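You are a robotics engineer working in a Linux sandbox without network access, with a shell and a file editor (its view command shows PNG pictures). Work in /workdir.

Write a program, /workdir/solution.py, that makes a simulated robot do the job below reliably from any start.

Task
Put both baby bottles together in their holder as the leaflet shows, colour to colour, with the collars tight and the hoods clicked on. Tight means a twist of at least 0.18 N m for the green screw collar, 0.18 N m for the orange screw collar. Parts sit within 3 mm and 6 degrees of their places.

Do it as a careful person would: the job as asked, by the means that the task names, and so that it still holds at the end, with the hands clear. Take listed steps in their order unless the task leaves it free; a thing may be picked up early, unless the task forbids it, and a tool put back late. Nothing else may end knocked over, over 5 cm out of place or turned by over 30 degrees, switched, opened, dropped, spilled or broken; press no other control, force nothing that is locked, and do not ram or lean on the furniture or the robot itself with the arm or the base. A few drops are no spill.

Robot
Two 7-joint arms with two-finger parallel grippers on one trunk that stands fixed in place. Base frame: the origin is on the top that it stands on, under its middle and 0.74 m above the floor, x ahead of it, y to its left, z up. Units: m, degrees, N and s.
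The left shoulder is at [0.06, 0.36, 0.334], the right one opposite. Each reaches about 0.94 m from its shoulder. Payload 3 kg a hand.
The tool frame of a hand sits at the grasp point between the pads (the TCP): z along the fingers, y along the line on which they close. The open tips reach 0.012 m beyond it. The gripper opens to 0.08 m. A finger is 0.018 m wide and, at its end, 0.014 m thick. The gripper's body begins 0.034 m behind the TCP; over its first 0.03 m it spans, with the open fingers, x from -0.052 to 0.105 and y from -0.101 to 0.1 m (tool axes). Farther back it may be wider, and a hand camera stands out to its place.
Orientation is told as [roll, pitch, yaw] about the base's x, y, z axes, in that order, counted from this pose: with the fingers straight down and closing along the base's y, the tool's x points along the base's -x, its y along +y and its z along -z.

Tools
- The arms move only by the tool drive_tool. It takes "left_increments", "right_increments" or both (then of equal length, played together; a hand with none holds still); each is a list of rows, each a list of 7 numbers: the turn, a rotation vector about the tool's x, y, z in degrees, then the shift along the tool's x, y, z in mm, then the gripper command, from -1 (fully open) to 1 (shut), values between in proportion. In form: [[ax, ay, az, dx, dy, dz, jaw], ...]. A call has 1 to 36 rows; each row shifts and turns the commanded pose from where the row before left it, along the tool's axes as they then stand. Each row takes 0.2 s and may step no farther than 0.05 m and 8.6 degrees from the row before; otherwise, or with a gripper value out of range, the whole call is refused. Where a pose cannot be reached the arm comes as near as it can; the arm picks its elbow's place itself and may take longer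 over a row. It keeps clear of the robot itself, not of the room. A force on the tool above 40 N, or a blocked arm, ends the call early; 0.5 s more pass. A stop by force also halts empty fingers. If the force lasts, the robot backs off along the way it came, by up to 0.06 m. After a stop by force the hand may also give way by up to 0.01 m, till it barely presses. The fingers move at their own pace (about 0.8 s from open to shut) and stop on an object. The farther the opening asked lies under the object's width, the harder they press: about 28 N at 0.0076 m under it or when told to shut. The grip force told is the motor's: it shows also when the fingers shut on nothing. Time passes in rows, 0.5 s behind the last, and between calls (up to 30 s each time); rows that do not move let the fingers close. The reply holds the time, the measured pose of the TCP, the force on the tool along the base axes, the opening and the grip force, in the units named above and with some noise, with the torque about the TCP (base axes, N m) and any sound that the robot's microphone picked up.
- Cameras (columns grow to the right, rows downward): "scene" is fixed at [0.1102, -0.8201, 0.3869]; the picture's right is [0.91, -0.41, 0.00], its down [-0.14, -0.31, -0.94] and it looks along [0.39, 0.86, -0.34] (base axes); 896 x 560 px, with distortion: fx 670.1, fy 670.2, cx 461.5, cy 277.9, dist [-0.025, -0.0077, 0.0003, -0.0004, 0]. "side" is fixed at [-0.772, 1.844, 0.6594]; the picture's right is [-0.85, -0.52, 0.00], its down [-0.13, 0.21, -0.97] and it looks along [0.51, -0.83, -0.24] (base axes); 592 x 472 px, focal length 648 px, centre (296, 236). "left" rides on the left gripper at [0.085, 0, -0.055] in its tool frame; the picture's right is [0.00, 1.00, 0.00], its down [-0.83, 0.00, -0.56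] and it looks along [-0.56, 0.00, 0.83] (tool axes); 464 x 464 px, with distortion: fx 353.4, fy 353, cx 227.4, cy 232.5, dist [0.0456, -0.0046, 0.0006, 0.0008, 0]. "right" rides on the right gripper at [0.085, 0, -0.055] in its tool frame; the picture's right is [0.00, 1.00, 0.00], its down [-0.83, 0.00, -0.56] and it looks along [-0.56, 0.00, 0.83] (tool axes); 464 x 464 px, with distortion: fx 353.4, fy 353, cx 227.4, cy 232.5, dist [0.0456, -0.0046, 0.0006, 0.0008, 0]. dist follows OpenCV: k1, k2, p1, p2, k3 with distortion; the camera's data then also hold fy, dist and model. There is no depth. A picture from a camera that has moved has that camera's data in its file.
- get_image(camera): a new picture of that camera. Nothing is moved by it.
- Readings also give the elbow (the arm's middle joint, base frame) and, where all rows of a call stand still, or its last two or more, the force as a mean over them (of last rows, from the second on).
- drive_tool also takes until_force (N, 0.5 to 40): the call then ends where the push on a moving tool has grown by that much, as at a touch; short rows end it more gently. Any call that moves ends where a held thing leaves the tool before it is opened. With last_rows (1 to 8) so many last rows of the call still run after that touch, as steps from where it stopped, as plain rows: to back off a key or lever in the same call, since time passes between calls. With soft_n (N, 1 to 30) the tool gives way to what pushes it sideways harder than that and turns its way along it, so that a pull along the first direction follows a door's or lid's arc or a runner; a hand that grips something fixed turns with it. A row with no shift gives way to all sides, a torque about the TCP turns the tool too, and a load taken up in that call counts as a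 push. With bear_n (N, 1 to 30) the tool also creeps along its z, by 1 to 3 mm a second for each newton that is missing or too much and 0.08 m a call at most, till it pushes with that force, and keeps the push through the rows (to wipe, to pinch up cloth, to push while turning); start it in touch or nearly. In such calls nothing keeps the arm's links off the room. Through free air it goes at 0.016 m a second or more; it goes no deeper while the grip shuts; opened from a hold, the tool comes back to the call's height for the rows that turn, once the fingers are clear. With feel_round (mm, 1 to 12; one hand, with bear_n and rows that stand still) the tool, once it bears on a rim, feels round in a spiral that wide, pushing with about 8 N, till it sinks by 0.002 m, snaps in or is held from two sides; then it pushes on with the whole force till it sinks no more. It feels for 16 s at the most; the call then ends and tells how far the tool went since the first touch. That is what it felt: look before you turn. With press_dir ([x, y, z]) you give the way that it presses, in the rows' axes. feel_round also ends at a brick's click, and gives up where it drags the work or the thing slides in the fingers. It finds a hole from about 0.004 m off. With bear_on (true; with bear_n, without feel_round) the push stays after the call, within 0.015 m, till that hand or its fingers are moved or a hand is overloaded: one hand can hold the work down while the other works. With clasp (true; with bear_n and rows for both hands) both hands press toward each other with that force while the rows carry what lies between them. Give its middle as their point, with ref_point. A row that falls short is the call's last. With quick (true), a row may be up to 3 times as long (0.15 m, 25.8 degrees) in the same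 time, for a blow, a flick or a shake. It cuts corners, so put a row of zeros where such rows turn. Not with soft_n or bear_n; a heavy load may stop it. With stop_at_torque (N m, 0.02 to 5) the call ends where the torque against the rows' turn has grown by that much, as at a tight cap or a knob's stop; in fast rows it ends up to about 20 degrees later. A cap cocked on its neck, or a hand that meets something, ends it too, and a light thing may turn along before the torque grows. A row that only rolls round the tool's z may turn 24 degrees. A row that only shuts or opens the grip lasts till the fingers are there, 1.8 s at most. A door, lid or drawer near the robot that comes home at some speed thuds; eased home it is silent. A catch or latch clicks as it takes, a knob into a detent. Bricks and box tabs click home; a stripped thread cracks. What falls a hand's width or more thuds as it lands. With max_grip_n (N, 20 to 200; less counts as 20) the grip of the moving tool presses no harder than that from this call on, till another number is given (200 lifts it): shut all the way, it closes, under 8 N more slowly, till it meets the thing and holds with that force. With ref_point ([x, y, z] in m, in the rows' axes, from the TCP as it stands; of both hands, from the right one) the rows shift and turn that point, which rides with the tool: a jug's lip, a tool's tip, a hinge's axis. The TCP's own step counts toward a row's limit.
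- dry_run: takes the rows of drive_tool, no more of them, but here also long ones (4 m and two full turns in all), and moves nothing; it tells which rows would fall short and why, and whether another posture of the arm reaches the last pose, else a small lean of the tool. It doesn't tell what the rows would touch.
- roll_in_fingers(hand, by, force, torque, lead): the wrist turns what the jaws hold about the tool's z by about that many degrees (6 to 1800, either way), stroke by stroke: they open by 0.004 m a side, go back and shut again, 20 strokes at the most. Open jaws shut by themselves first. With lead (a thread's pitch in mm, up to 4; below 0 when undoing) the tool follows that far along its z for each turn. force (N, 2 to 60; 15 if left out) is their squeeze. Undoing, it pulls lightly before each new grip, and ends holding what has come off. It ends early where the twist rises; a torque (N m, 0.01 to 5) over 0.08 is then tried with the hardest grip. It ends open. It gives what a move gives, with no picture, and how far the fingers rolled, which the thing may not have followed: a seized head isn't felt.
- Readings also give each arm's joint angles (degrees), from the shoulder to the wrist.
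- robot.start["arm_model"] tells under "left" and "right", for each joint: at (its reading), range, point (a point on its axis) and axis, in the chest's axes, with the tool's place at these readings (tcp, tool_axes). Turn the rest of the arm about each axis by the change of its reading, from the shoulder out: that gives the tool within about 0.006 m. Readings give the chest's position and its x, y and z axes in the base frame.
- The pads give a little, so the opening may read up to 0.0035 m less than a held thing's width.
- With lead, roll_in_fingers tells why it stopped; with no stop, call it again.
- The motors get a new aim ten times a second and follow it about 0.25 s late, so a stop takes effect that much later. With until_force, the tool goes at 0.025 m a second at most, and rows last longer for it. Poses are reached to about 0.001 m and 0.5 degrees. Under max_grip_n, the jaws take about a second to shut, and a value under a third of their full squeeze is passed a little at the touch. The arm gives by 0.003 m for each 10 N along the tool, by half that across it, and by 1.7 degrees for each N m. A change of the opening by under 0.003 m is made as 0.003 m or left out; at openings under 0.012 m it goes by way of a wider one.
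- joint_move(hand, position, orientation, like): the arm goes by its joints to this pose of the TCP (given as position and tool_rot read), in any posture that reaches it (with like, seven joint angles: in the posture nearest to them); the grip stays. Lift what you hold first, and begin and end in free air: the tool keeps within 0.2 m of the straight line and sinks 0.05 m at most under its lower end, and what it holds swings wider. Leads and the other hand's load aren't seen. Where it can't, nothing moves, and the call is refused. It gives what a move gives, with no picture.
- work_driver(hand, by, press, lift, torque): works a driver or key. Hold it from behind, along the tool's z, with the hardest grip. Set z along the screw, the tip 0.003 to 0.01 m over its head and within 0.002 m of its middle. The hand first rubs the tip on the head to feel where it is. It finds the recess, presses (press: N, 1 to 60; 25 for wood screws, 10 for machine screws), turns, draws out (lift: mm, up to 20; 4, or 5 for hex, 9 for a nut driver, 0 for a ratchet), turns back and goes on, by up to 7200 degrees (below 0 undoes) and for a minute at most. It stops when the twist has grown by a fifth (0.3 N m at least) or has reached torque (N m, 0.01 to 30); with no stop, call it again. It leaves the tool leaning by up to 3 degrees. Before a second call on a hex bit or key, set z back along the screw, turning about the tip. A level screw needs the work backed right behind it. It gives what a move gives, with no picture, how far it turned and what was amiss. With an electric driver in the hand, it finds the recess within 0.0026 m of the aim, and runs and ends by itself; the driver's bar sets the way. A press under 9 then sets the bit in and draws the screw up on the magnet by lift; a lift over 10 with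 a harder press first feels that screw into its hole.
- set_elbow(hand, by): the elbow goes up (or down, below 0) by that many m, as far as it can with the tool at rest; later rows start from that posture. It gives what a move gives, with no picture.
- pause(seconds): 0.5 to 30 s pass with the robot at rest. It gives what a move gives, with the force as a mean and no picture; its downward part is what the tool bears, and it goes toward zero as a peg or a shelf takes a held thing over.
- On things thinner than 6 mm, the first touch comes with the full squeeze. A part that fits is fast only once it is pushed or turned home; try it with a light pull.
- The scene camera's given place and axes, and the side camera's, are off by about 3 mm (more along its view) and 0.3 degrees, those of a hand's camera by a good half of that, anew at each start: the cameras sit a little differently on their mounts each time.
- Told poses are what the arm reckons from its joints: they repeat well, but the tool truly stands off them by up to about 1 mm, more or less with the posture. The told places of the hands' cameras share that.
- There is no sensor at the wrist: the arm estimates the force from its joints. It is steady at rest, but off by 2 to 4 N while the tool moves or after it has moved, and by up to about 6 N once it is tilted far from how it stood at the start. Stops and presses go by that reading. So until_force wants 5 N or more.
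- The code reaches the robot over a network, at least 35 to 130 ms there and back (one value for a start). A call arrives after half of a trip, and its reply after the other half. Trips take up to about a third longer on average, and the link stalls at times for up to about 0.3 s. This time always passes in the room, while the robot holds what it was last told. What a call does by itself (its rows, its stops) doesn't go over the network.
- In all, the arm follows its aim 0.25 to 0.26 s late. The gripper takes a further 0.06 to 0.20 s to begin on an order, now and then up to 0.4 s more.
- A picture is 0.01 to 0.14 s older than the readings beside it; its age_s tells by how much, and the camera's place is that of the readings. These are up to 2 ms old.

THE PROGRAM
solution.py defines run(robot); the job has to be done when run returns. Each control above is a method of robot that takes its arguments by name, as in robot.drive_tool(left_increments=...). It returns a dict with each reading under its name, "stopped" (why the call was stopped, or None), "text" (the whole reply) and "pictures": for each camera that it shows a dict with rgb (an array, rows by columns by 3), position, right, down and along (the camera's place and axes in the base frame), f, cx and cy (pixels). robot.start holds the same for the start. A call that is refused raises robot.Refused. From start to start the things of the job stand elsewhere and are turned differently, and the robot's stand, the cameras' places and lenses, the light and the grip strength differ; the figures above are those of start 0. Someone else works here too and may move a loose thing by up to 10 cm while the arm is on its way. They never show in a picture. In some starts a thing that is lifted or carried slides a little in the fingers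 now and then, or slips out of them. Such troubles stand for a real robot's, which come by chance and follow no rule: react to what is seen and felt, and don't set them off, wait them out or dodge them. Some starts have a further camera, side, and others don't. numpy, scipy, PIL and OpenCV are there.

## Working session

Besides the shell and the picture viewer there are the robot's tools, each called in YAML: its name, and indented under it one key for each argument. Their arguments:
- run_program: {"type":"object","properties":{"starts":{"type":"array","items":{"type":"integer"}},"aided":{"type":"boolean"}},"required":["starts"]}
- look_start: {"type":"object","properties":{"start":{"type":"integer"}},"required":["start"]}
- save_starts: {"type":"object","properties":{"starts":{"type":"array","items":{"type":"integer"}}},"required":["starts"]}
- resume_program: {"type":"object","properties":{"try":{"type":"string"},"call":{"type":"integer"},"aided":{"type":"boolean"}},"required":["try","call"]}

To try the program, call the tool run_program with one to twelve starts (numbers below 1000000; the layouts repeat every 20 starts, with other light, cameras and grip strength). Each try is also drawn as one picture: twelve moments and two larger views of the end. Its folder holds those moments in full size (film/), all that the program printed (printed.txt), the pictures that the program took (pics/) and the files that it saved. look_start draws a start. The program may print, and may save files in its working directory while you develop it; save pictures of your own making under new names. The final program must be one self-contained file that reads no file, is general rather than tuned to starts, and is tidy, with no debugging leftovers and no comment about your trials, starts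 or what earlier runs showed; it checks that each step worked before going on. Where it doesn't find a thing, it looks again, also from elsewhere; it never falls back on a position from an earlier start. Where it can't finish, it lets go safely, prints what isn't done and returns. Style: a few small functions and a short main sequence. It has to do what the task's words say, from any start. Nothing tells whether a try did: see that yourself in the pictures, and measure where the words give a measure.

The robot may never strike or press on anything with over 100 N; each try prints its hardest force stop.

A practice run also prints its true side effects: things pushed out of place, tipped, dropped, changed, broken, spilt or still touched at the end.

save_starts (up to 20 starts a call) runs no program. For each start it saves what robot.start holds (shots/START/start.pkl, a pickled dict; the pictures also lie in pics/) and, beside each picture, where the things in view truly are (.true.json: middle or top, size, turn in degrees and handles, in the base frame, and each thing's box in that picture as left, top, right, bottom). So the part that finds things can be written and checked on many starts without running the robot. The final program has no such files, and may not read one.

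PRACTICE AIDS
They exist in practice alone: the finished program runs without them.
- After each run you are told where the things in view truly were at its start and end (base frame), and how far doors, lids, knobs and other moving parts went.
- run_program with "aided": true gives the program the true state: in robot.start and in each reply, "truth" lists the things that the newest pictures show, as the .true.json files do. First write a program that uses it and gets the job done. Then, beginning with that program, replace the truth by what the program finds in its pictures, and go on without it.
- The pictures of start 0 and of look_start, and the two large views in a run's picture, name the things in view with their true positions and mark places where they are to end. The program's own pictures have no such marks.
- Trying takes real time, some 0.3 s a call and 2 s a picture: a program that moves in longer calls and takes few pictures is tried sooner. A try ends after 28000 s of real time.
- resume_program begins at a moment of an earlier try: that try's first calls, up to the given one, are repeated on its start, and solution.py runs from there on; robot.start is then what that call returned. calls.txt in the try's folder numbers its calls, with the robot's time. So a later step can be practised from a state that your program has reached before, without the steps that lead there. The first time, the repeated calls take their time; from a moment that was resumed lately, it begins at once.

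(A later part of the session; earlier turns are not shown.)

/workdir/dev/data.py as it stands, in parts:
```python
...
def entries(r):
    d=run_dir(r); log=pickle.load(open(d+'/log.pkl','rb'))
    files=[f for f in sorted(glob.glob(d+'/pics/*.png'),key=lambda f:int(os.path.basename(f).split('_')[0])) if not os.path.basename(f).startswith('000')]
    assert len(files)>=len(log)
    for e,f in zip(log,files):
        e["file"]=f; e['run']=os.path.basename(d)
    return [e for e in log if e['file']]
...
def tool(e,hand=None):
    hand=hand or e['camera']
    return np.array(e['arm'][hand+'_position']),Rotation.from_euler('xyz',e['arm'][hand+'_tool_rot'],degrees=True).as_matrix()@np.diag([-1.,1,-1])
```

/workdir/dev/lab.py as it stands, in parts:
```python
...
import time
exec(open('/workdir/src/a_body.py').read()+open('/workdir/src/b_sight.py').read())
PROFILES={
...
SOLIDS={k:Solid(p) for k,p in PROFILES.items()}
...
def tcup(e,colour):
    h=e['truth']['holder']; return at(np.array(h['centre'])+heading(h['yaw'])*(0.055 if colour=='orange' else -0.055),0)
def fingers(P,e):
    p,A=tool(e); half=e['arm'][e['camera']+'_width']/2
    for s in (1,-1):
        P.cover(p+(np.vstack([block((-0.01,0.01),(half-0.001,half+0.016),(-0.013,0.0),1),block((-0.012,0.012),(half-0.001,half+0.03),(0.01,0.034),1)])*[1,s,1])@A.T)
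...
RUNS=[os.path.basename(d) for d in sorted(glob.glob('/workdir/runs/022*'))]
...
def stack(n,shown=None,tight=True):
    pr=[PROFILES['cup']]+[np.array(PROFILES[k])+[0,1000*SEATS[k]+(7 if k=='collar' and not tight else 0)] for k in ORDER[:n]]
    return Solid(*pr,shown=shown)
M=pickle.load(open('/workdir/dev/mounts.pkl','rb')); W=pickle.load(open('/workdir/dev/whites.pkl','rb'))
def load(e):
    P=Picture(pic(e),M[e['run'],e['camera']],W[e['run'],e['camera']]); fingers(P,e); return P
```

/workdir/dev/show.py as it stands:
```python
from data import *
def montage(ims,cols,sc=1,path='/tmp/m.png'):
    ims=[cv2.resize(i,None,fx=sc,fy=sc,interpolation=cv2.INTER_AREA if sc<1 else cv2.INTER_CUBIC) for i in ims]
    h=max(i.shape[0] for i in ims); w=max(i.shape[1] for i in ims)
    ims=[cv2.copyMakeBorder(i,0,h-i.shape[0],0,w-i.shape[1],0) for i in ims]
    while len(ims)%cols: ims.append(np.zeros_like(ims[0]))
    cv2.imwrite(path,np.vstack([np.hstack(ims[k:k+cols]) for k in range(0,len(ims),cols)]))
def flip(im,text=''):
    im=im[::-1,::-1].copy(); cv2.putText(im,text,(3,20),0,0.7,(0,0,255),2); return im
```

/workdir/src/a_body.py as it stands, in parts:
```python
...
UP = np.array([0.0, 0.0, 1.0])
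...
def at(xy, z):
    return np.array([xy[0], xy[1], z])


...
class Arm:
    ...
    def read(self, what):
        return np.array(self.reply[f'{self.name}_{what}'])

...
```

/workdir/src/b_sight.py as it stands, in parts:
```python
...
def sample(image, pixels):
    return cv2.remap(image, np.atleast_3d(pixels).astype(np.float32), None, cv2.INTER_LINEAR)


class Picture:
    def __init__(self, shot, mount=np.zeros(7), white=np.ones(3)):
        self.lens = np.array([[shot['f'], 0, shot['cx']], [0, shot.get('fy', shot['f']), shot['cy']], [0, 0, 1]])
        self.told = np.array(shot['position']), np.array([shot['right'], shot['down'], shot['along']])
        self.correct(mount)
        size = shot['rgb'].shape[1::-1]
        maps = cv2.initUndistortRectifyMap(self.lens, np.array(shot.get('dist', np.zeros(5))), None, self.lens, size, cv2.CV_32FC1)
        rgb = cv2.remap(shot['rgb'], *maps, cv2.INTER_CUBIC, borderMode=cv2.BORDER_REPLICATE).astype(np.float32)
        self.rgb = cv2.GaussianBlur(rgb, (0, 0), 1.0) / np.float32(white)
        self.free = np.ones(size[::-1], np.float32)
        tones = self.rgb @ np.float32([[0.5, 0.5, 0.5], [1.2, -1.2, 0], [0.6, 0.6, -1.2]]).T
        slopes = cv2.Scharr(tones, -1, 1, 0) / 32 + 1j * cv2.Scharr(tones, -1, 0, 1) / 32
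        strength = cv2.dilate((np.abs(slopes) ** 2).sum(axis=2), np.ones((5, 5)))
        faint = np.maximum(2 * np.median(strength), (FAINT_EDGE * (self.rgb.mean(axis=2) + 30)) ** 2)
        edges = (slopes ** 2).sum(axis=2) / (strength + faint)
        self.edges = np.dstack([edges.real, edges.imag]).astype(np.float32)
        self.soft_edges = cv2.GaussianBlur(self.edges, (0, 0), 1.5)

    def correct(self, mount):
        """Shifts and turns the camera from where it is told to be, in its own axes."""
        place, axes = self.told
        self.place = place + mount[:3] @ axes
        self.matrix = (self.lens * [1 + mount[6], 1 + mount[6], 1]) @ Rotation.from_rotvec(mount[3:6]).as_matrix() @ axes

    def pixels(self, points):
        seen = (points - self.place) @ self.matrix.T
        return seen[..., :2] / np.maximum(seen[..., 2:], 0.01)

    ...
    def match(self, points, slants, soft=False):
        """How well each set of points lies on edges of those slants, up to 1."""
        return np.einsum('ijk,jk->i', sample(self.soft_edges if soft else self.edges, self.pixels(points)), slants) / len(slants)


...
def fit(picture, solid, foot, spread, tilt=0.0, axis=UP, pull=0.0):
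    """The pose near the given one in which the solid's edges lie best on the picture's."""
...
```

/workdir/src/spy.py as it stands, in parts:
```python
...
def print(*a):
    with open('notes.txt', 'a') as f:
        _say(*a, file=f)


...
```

```bash
cd /workdir/runs; cat 022_*/notes.txt | grep -E "placed|gripped" | awk '{$1="";$2="";print}' | sort | awk '{k=$1" "$3; if($1=="placed") a[k]=a[k]" "$6; else {a[k]=a[k]" "$5*1000"/"$NF}} END{for(k in a) print k":"a[k]}' | sort; grep -hE "SLID" 02*/notes.txt
```

```text
gripped 'bottle'): 50.5/0 50.5/0 50.7/0 50.8/0 50.8/0 50.8/0 50.8/0 50.9/0 51/0 51.2/0 50.5/0 50.8/0 50.8/0 50.8/0 50.8/0 50.8/0 50.8/0 50.9/0 51/0 51/0
gripped 'collar'): 50.7/30 50.8/30 50.8/30 50.8/30 50.8/30 50.9/30 51/30 51/30 51/30 51.2/30 50.5/0 50.8/30 50.8/30 50.8/30 50.9/0 50.9/30 51/30 51/30 51/30 51.2/30
gripped 'hood'): 50.6/0 53.2/0 53.2/30 53.3/30 53.4/30 53.5/0 53.8/30 53.9/30 53.9/30 53.9/30 53.1/30 53.2/30 53.2/30 53.4/30 53.5/30 53.6/30 53.6/30 53.9/30 53.9/30
gripped 'ring'): 36.9/0 37/0 37/0 37.2/0 37.2/0 37.3/0 37.4/0 37.4/0 37.4/0 37.4/0 36.7/0 36.8/0 36.8/0 36.9/0 36.9/0 37/0 37.2/0 37.2/0 37.4/0 37.4/0
gripped 'teat'): 0/0 19.8/0 20.3/30 20.6/30 20.7/30 20.9/30 21.5/30 21.5/30 21.5/30 21.6/30 21.8/30 25.4/30 25.5/30 19.2/0 19.5/30 19.6/30 19.9/30 19.9/0 20.8/0 20.8/0 21.2/0 21.4/0 21.5/0
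gripped 'tube'): 11.9/0 12.1/0 12.2/0 12.6/0 12.7/0 12.7/0 12.8/0 12.9/0 12.9/0 13/0 11.8/0 12.4/0 12.5/0 12.7/0 12.8/0 12.8/0 12.8/0 12.8/0 12.9/0 13/0
placed 'bottle'): -0.2 -0.3 -0.3 -0.5 0.0 0.2 0.3 0.4 0.5 0.8 -0.1 -0.1 -0.3 0.1 0.2 0.2 0.2 0.3 0.5 0.5
placed 'collar'): -0.1 0.1 0.2 0.2 0.3 0.5 0.5 0.7 0.9 13.2 0.1 0.4 0.4 0.4 0.5 0.9 0.9 12.2 13.6 9.6
placed 'hood'): -0.1 -0.2 -0.2 -1.3 0.2 0.2 0.3 0.3 0.5 -0.1 0.0 0.1 0.2 0.4 0.4 0.4 0.5 6.2
placed 'ring'): -0.2 -0.3 -0.7 0.1 0.2 0.3 0.3 0.3 0.8 1.3 -0.2 -0.4 -0.7 -0.7 0.0 0.0 0.0 0.3 0.7 0.9
placed 'teat'): 2.4 3.5 3.6 3.7 3.9 4.0 4.1 4.2 4.6 4.8 2.3 2.5 2.8 2.8 3.6 4.3 4.4 4.4 4.7 4.8
placed 'tube'): -0.3 -0.6 -0.8 0.0 0.1 0.1 0.2 0.3 0.3 0.6 -0.0 -0.1 -0.4 -0.4 0.1 0.2 0.3 0.4 0.7 1.1
241   SLID ('orange', 'collar') [-0.4  0.9 -1.3] tilt 0 z 0.2225
296   SLID ('green', 'bottle') [ 0.   0.6 -2.2] tilt 2 z 0.0929
248   SLID ('orange', 'collar') [-1.  -0.5  1.3] tilt 0 z 0.2221
353   SLID ('orange', 'bottle') [ 0.8 -0.4 -1.5] tilt 0 z 0.0931
39   SLID ('green', 'bottle') [-0.8  0.6  2.4] tilt 0 z 0.1959
61   SLID ('orange', 'bottle') [0.6 1.2 3.4] tilt 0 z 0.224
107   SLID ('orange', 'tube') [-0.1  0.   4.2] tilt 0 z 0.2592
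204   SLID ('green', 'teat') [ 0.6 -1.5  0.5] tilt 0 z 0.1647
106   SLID ('orange', 'tube') [0.1 0.4 2. ] tilt 0 z 0.2598
84   SLID ('green', 'tube') [ 0.4 -0.3  2.7] tilt 0 z 0.2581
```

```bash
cd /workdir; cat > /tmp/a.py <<'E'
import sys; sys.path.insert(0,'/workdir/dev')
from lab import *
np.set_printoptions(linewidth=200,suppress=True)
for r in RUNS[:10:2]+['022_start8']:
    for e in entries(r):
        if e['label'] and e['camera']=='left' and (e['label'][0]=='tray' or e['label'][0]=='hover' and e['label'][1][1] in('bottle','collar','hood')):
            print(r[4:],e['label'][-1][-1] if e['label'][0]!='tray' else 'tray',np.round(e['arm']['left_joint angles']),np.round(e['arm']['left_elbow'],2),np.round(e['arm']['left_position'],2),np.round(e['arm']['left_tool_rot']))
S=pickle.load(open('/workdir/shots/0/start.pkl','rb')); print(S['arm_model']['left']['range'],S['arm_model']['left']['point'][0])
E
python3 /tmp/a.py; tail -12 runs/022_start8/notes.txt | cut -c1-200
```

```text
start0 tray [  3. -19.  -2. 137.   0.  92.   2.] [0.04 0.36 0.66] [0.39 0.35 0.33] [ 0. 30. -0.]
start0 bottle [-10. -25.  -9. 173.  -7.  32.  25.] [0.   0.36 0.66] [0.35 0.45 0.17] [ 0.  0. 37.]
start0 collar [ 59. -18. -58. 174. -36.  51.   6.] [0.09 0.44 0.65] [0.24 0.35 0.09] [ -0.  30. -33.]
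start0 hood [ 90.  42. -95. 169.  48.  66. -36.] [0.14 0.15 0.57] [0.23 0.44 0.1 ] [ 0. 30. 24.]
start11 tray [  3. -19.  -2. 137.   0.  92.   1.] [0.04 0.36 0.66] [0.39 0.35 0.33] [ 0. 30. -0.]
start11 bottle [  6. -14. -15. 162.  -7.  31.  24.] [0.06 0.38 0.66] [0.42 0.41 0.16] [-0.  0. 28.]
start11 collar [ 34.  -4. -21. 167. -24.  46. -11.] [0.12 0.35 0.65] [0.3  0.33 0.09] [ -0.  30. -46.]
start11 hood [ 14.  -3. -28. 162.  -2.  50.   1.] [0.13 0.38 0.65] [0.3  0.42 0.1 ] [ 0. 30. 13.]
start2 tray [  6. -19.  -5. 137.  -0.  92.   2.] [0.04 0.37 0.66] [0.39 0.35 0.33] [-0. 30. -0.]
start2 bottle [ -6. -24.  -4. 173.  -3.  32.  32.] [0.   0.36 0.66] [0.36 0.41 0.16] [ 0.  0. 39.]
start2 collar [ 83. -27. -76. 171. -48.  59.  14.] [0.12 0.5  0.62] [0.25 0.32 0.09] [  0.  30. -41.]
start2 hood [-78. -34.  80. 170.  42.  61. -31.] [0.11 0.18 0.6 ] [0.24 0.41 0.1 ] [ 0. 30. 14.]
start6 tray [  2. -19.  -0. 137.   1.  92.   1.] [0.04 0.36 0.66] [0.39 0.35 0.33] [-0. 30. -0.]
start6 bottle [-10. -10.  -9. 159.  -3.  31.  22.] [0.08 0.38 0.66] [0.42 0.48 0.17] [ 0.  0. 39.]
start6 collar [  4.  -4.  -5. 167. -29.  44. -16.] [0.12 0.36 0.66] [0.31 0.4  0.09] [ -0.  30. -41.]
start6 hood [-89. -53.  89. 170.  82.  53. -50.] [0.14 0.11 0.53] [0.31 0.48 0.1 ] [-0.  0. 27.]
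start8 tray [ -0. -19.   2. 137.   1.  92.   1.] [0.04 0.36 0.66] [0.39 0.35 0.33] [-0. 30.  0.]
start8 bottle [-10.  -9. -11. 158.  -3.  31.  12.] [0.09 0.38 0.66] [0.42 0.5  0.16] [-0. -0. 30.]
start8 collar [  4.  -6. -10. 170. -43.  41. -20.] [0.11 0.37 0.66] [0.3  0.43 0.09] [  0.  30. -54.]
start8 hood [  7. -11. -49. 174. -31.  16.  20.] [0.06 0.42 0.66] [0.31 0.51 0.1 ] [-0. -0. 31.]
start8 tray [ -0. -19.   2. 137.   1.  92.   1.] [0.04 0.36 0.66] [0.39 0.35 0.33] [-0. 30.  0.]
start8 bottle [-10.  -9. -11. 158.  -3.  31.  12.] [0.09 0.38 0.66] [0.42 0.5  0.16] [-0. -0. 30.]
start8 collar [  4.  -6. -10. 170. -43.  41. -20.] [0.11 0.37 0.66] [0.3  0.43 0.09] [  0.  30. -54.]
start8 hood [  7. -11. -49. 174. -31.  16.  20.] [0.06 0.42 0.66] [0.31 0.51 0.1 ] [-0. -0. 31.]
[[-164.0, 164.0], [-99.0, 99.0], [-164.0, 164.0], [6.0, 174.0], [-164.0, 164.0], [-33.0, 179.0], [-209.0, 119.0]] [0.06, 0.36, 0.0]
377 t582 stroke 12 w 0.0502 off [ 0.4 -0.1 -1. ] [-0.2  0.  -2. ] T 0.07  H 0.32 0.27 F [-1.   1.2 -0.7] [-1.7  2.8  0.1] None (0.126, 284.0, 0)
379 t587 stroke 13 w 0.0464 off [ 0.6 -0.7 -0.1] [-0.1 -0.4 -0.7] T 0.10  H 0.19 0.16 F [-0.5  1.3 -0.4] [-3.7 -0.8  0.8] None (0.125, 224.0, 0)
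381 t592 stroke 14 w 0.0462 off [ 0.7 -0.3  0. ] [-0.1  0.2 -0.6] T 0.28  H 0.10 0.05 F [-2.1  1.  -0.2] [-2.4 -1.   3.4] None (0.125, 164.0, 0)
383 t597 stroke 15 w 0.0459 off [0.9 0.3 0.2] [-0.2 -0.2 -0.4] T 0.43  H 0.17 -0.04 F [-0.9  1.2 -0.1] [-2.5  0.4  1. ] None (0.125, 147.0, 0)
385   moved ('orange', 'ring') [0.371, 0.113, 0.13] -> [0.374, 0.116, 0.13] tilt 2 hand at 0.011
385   moved ('orange', 'teat') [0.371, 0.113, 0.151] -> [0.374, 0.116, 0.151] tilt 2 hand at 0.011
385 t602 stroke 16 w 0.0459 off [ 0.6 -0.2  0.2] [-1.3 -0.7 -0.3] T 0.50  H 0.11 -0.18 F [-1.2  1.4 -1.4] [-7.9 -3.8  6. ] None (0.125, 132.0, 2)
387 t608 stroke 17 w 0.0461 off [ 2.   0.6 -0.9] [ 0.6  0.9 -1.4] T 0.61  H 0.21 -0.25 F [-1.6  1.2 -0.4] [-3.2  1.5  0.6] None (0.125, 130.0, 1)
406 t634 gripped ('green', 'hood') w 0.0506 F 0.0 yaw 31 lean 0
TROUBLE no clear way for the hand
green [('bottle', 2, 0.0, 0), ('tube', 3, 0.0, 0), ('ring', 2, 0.3, 0), ('teat', 87, -130.0, 98), ('collar', 2, -2.5, 0), ('hood', 478, -123.0, 0)]
orange [('bottle', 1, 0.0, 0), ('tube', 1, 0.0, 0), ('ring', 1, 0.3, 0), ('teat', 1, 0.0, 0), ('collar', 1, 0.5, 0), ('hood', 444, -123.0, 0)]
```

```bash
cd /workdir; python3 - <<'E'
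s=open('src/b_sight.py').read()
s=s.replace("mount=np.zeros(7)","mount=np.zeros(6)")
s=s.replace("self.matrix = (self.lens * [1 + mount[6], 1 + mount[6], 1]) @ Rotation.from_rotvec(mount[3:6])","self.matrix = self.lens @ Rotation.from_rotvec(mount[3:6])")
s+='''

def calibrate(pictures, solid, feet):
    """The shift and turn of a hand's camera on its mount that makes its pictures of standing things agree."""
    mount, top = np.zeros(6), UP * solid.length
    told = lambda picture, foot: np.append(picture.pixels(foot + top) / 0.6, np.linalg.norm(foot + top - picture.place) / 0.001)

    def misfit(guess):
        for picture in pictures:
            picture.correct(guess[:6])
        errors = [told(picture, at(guess[6 + 2 * k:], 0)) - seen for picture, k, seen in sightings]
        return np.concatenate(errors + [guess[:6] / [0.0015, 0.0015, 0.003, 0.0025, 0.0025, 0.0025]])

    for spread in (0.004, 0.001):
        fits = [(picture, k, fit(picture, solid, foot, [spread] * 3)) for picture in pictures for k, foot in enumerate(feet)]
        sightings = [(picture, k, told(picture, seen.foot)) for picture, k, seen in fits if seen.score > 0.4]
        best = least_squares(misfit, np.concatenate([mount] + [foot[:2] for foot in feet]), x_scale=0.001, loss='soft_l1').x
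        mount, feet = best[:6], [at(xy, 0) for xy in best[6:].reshape(-1, 2)]
    return mount, feet, np.sum(np.abs(misfit(best)[:-6]).reshape(-1, 3).max(axis=1) < 3)
'''
open('src/b_sight.py','w').write(s)
E
cat > /tmp/a.py <<'E'
import sys; sys.path.insert(0,'/workdir/dev')
from lab import *
np.set_printoptions(linewidth=200,suppress=True)
out={}; D=[]
for r in RUNS:
    E=entries(r)
    for cam in('left','right'):
        Ps=[]
        for e in E:
            if e['camera']==cam and e['label'] in(('middle',),('calib',)):
                P=Picture(pic(e)); fingers(P,e); Ps.append(P); e0=e
        feet=[fit(Ps[0],SOLIDS['cup'],tcup(e0,c),(0.003,0.003,0)).foot for c in('green','orange')]
        m,f,n=calibrate(Ps,SOLIDS['cup'],feet); m0=M[r,cam][:6]; out[r,cam]=m
        # effect at a point near the TCP, in tool axes
        p,A=tool(e0); P=Ps[-1]; o=[]
        for mm in(m,m0):
            P.correct(mm); loc=np.array([0,-0.04,0.11]); o.append(P.place+np.linalg.inv(np.linalg.inv(P.lens)@P.matrix)@loc)
        d=A.T@(o[0]-o[1])*1000; D.append(d)
        print(r,cam,n,(m[:3]*1000).round(1),np.degrees(m[3:]).round(2),'diff tool',d.round(1),'cups',[((a-tcup(e0,c))[:2]*1000).round(1) for a,c in zip(f,('green','orange'))])
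print(np.mean(D,0),np.std(D,0))
pickle.dump(out,open('/workdir/dev/mounts_cup.pkl','wb'))
E
python3 /tmp/a.py
```

```text
022_start0 left 8 [-0.6  0.6 -0.9] [-0.04 -0.05  0.06] diff tool [-0.4  0.4 -0.8] cups [array([-0.4,  0.5]), array([-1.2,  1.5])]
022_start0 right 8 [-0.1  0.5  4.4] [-0.09  0.    0.04] diff tool [-0.5 -0.6  0.6] cups [array([ 0.5, -0.2]), array([-0.6,  0.6])]
022_start10 left 8 [-0.1  1.8 -0.1] [-0.08 -0.07  0.07] diff tool [-0.8  0.4 -0.2] cups [array([0.6, 0.6]), array([-0.5,  0.7])]
022_start10 right 8 [-0.1  0.8  2.6] [-0.01 -0.02  0.01] diff tool [-1.7  1.1 -0.6] cups [array([0.6, 1.7]), array([-0.3,  1.4])]
022_start11 left 8 [1.  0.9 0.6] [-0.04 -0.09  0.02] diff tool [-0.8  0.4 -0.3] cups [array([-0.5,  0.9]), array([1. , 1.2])]
022_start11 right 8 [0.8 1.5 3. ] [ 0.03 -0.05 -0.01] diff tool [-1.2 -0.5 -0.4] cups [array([-0.8,  0.2]), array([0.8, 0.4])]
022_start12 left 8 [-1.2  1.4  1.5] [-0.13 -0.1   0.07] diff tool [-1.2  0.1  0.1] cups [array([ 0.6, -0.5]), array([0.1, 0.4])]
022_start12 right 8 [-0.9  1.1  1.5] [0.   0.01 0.02] diff tool [-0.3  0.6 -0.1] cups [array([0.4, 0.7]), array([-0.1,  1.8])]
022_start2 left 8 [-1.   1.3  3.5] [-0.11 -0.02 -0.01] diff tool [-1.   0.3  0.1] cups [array([-0.4,  0.5]), array([-0.4, -0.7])]
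022_start2 right 8 [ 0.2  2.4 -1.1] [-0.18 -0.04  0.01] diff tool [-1.9 -0.9  0.2] cups [array([0.7, 0.3]), array([ 1.1, -0.5])]
022_start4 left 8 [-0.9  3.9  2.5] [-0.07 -0.   -0.02] diff tool [-0.8 -0.2 -0.2] cups [array([ 1.3, -0. ]), array([0.2, 0. ])]
022_start4 right 8 [-0.1 -0.7 -0.6] [-0.08  0.   -0.01] diff tool [-0.7 -0.3  0.3] cups [array([ 0.9, -1. ]), array([-0.1, -0.6])]
022_start6 left 8 [ 1.1  0.3 -1.3] [ 0.03 -0.1   0.02] diff tool [-0.7  0.6  0.2] cups [array([0. , 0.6]), array([-0.6, -0.4])]
022_start6 right 8 [ 0.8  0.6 -0.5] [ 0.02 -0.28  0.04] diff tool [-1.4  0.  -0.6] cups [array([1.1, 1.1]), array([0.1, 0.4])]
022_start7 left 8 [ 0.4  2.3 -1.5] [-0.06 -0.13 -0.03] diff tool [-0.7  0.2 -0.4] cups [array([-0.9,  0.4]), array([-0.2, -0.2])]
022_start7 right 8 [0.2 2.4 5.6] [-0.07 -0.01 -0.  ] diff tool [-0.1 -0.1  0.2] cups [array([-1.5,  0.5]), array([-0.7, -0.2])]
022_start8 left 8 [-1.   1.5  1.4] [-0.03 -0.07  0.07] diff tool [-0.7  0.2 -0.3] cups [array([-0.3, -0.5]), array([ 1. , -0.2])]
022_start8 right 7 [ 0.1 -0.2  4.1] [-0.08  0.02 -0.  ] diff tool [-0.7 -0.2  0.3] cups [array([-0.6, -0.3]), array([0.4, 0.1])]
022_start9 left 8 [-0.6  1.4  0.4] [-0.1   0.08  0.05] diff tool [-0.6 -0.4 -0.7] cups [array([-0.7, -0.4]), array([ 0.5, -0.9])]
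022_start9 right 8 [-0.7  1.3 -2.6] [-0.02 -0.06  0.  ] diff tool [0.3 0.3 0.1] cups [array([-1.5,  0. ]), array([-0.4, -0.7])]
[-0.79482574  0.06140561 -0.12272442] [0.49625014 0.4746075  0.36864318]
```

```bash
cd /workdir; cat > /tmp/a.py <<'E'
import sys; sys.path.insert(0,'/workdir/dev')
from lab import *
np.set_printoptions(linewidth=200,suppress=True)
for r in RUNS:
    for e in entries(r):
        if e['label']==('middle',):
            P=load(e); xs=np.arange(0.4,0.66,0.001); ys=np.arange(-0.1,0.14,0.004)
            pts=np.stack(np.meshgrid(xs,ys,[0.0],indexing='ij'),-1)[:,:,0]
            sc=P.match(pts,np.tile([-1.,0],(len(ys),1)),soft=True)
            col=sample(P.rgb,P.pixels(pts)); S=cv2.cvtColor(col,cv2.COLOR_RGB2HSV)[...,1]; S=np.percentile(S,75,axis=1)
            pk=[k for k in range(10,len(xs)-12) if sc[k]==sc[k-8:k+9].max() and sc[k]>0.25]
            lx=e['truth']['leaflet']['centre'][0]-0.097
            white=np.array([S[k:k+25].mean() for k in range(len(xs))])
            print(r,e['camera'],round(lx,3),[(round(xs[k]-lx,3),round(float(sc[k]),2),round(float(S[k-8]),2),round(float(S[k+10]),2)) for k in pk][:4],'first white',round(xs[np.argmax(S<0.1)]-lx,3))
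E
python3 /tmp/a.py | sed 's/np.float64//g'
```

```text
022_start0 left 0.478 [((0.001), 0.52, 0.38, 0.1), ((0.098), 0.31, 0.07, 0.09)] first white 0.004
022_start0 right 0.478 [((0.002), 0.52, 0.38, 0.05), ((0.098), 0.31, 0.02, 0.02)] first white 0.004
022_start10 left 0.523 [((0.003), 0.42, 0.43, 0.09), ((0.095), 0.27, 0.19, 0.1), ((0.113), 0.34, 0.1, 0.08)] first white 0.011
022_start10 right 0.523 [((0.003), 0.4, 0.37, 0.02), ((0.095), 0.26, 0.08, 0.03), ((0.113), 0.3, 0.03, 0.04)] first white 0.007
022_start11 left 0.528 [((0.002), 0.4, 0.44, 0.12), ((0.113), 0.35, 0.14, 0.1)] first white 0.091
022_start11 right 0.528 [((0.0), 0.39, 0.38, 0.04), ((0.113), 0.32, 0.04, 0.04)] first white 0.006
022_start12 left 0.522 [((0.003), 0.5, 0.41, 0.08), ((0.112), 0.38, 0.08, 0.07)] first white 0.006
022_start12 right 0.522 [((0.003), 0.53, 0.36, 0.01), ((0.111), 0.36, 0.02, 0.02)] first white 0.004
022_start2 left 0.48 [((0.003), 0.47, 0.36, 0.11), ((0.102), 0.36, 0.06, 0.09)] first white 0.004
022_start2 right 0.48 [((0.003), 0.5, 0.36, 0.04), ((0.101), 0.38, 0.04, 0.04)] first white 0.004
022_start4 left 0.532 [((0.002), 0.49, 0.4, 0.1)] first white 0.005
022_start4 right 0.532 [((0.003), 0.49, 0.38, 0.05)] first white 0.004
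022_start6 left 0.528 [((0.002), 0.5, 0.42, 0.11), ((0.112), 0.37, 0.1, 0.06)] first white 0.004
022_start6 right 0.528 [((0.002), 0.53, 0.34, 0.05), ((0.111), 0.31, 0.07, 0.07)] first white 0.003
022_start7 left 0.483 [((0.003), 0.43, 0.38, 0.05), ((0.1), 0.35, 0.04, 0.06)] first white 0.006
022_start7 right 0.483 [((0.004), 0.47, 0.36, 0.01), ((0.102), 0.39, 0.02, 0.02)] first white 0.006
022_start8 left 0.529 [((0.001), 0.47, 0.41, 0.13), ((0.09), 0.26, 0.18, 0.06), ((0.11), 0.26, 0.08, 0.0)] first white 0.005
022_start8 right 0.529 [((0.002), 0.47, 0.35, 0.04)] first white 0.004
022_start9 left 0.53 [((-0.002), 0.4, 0.38, 0.05), ((0.108), 0.35, 0.06, 0.0)] first white 0.004
022_start9 right 0.53 [((-0.002), 0.37, 0.33, 0.01), ((0.108), 0.35, 0.02, 0.03)] first white 0.004
```

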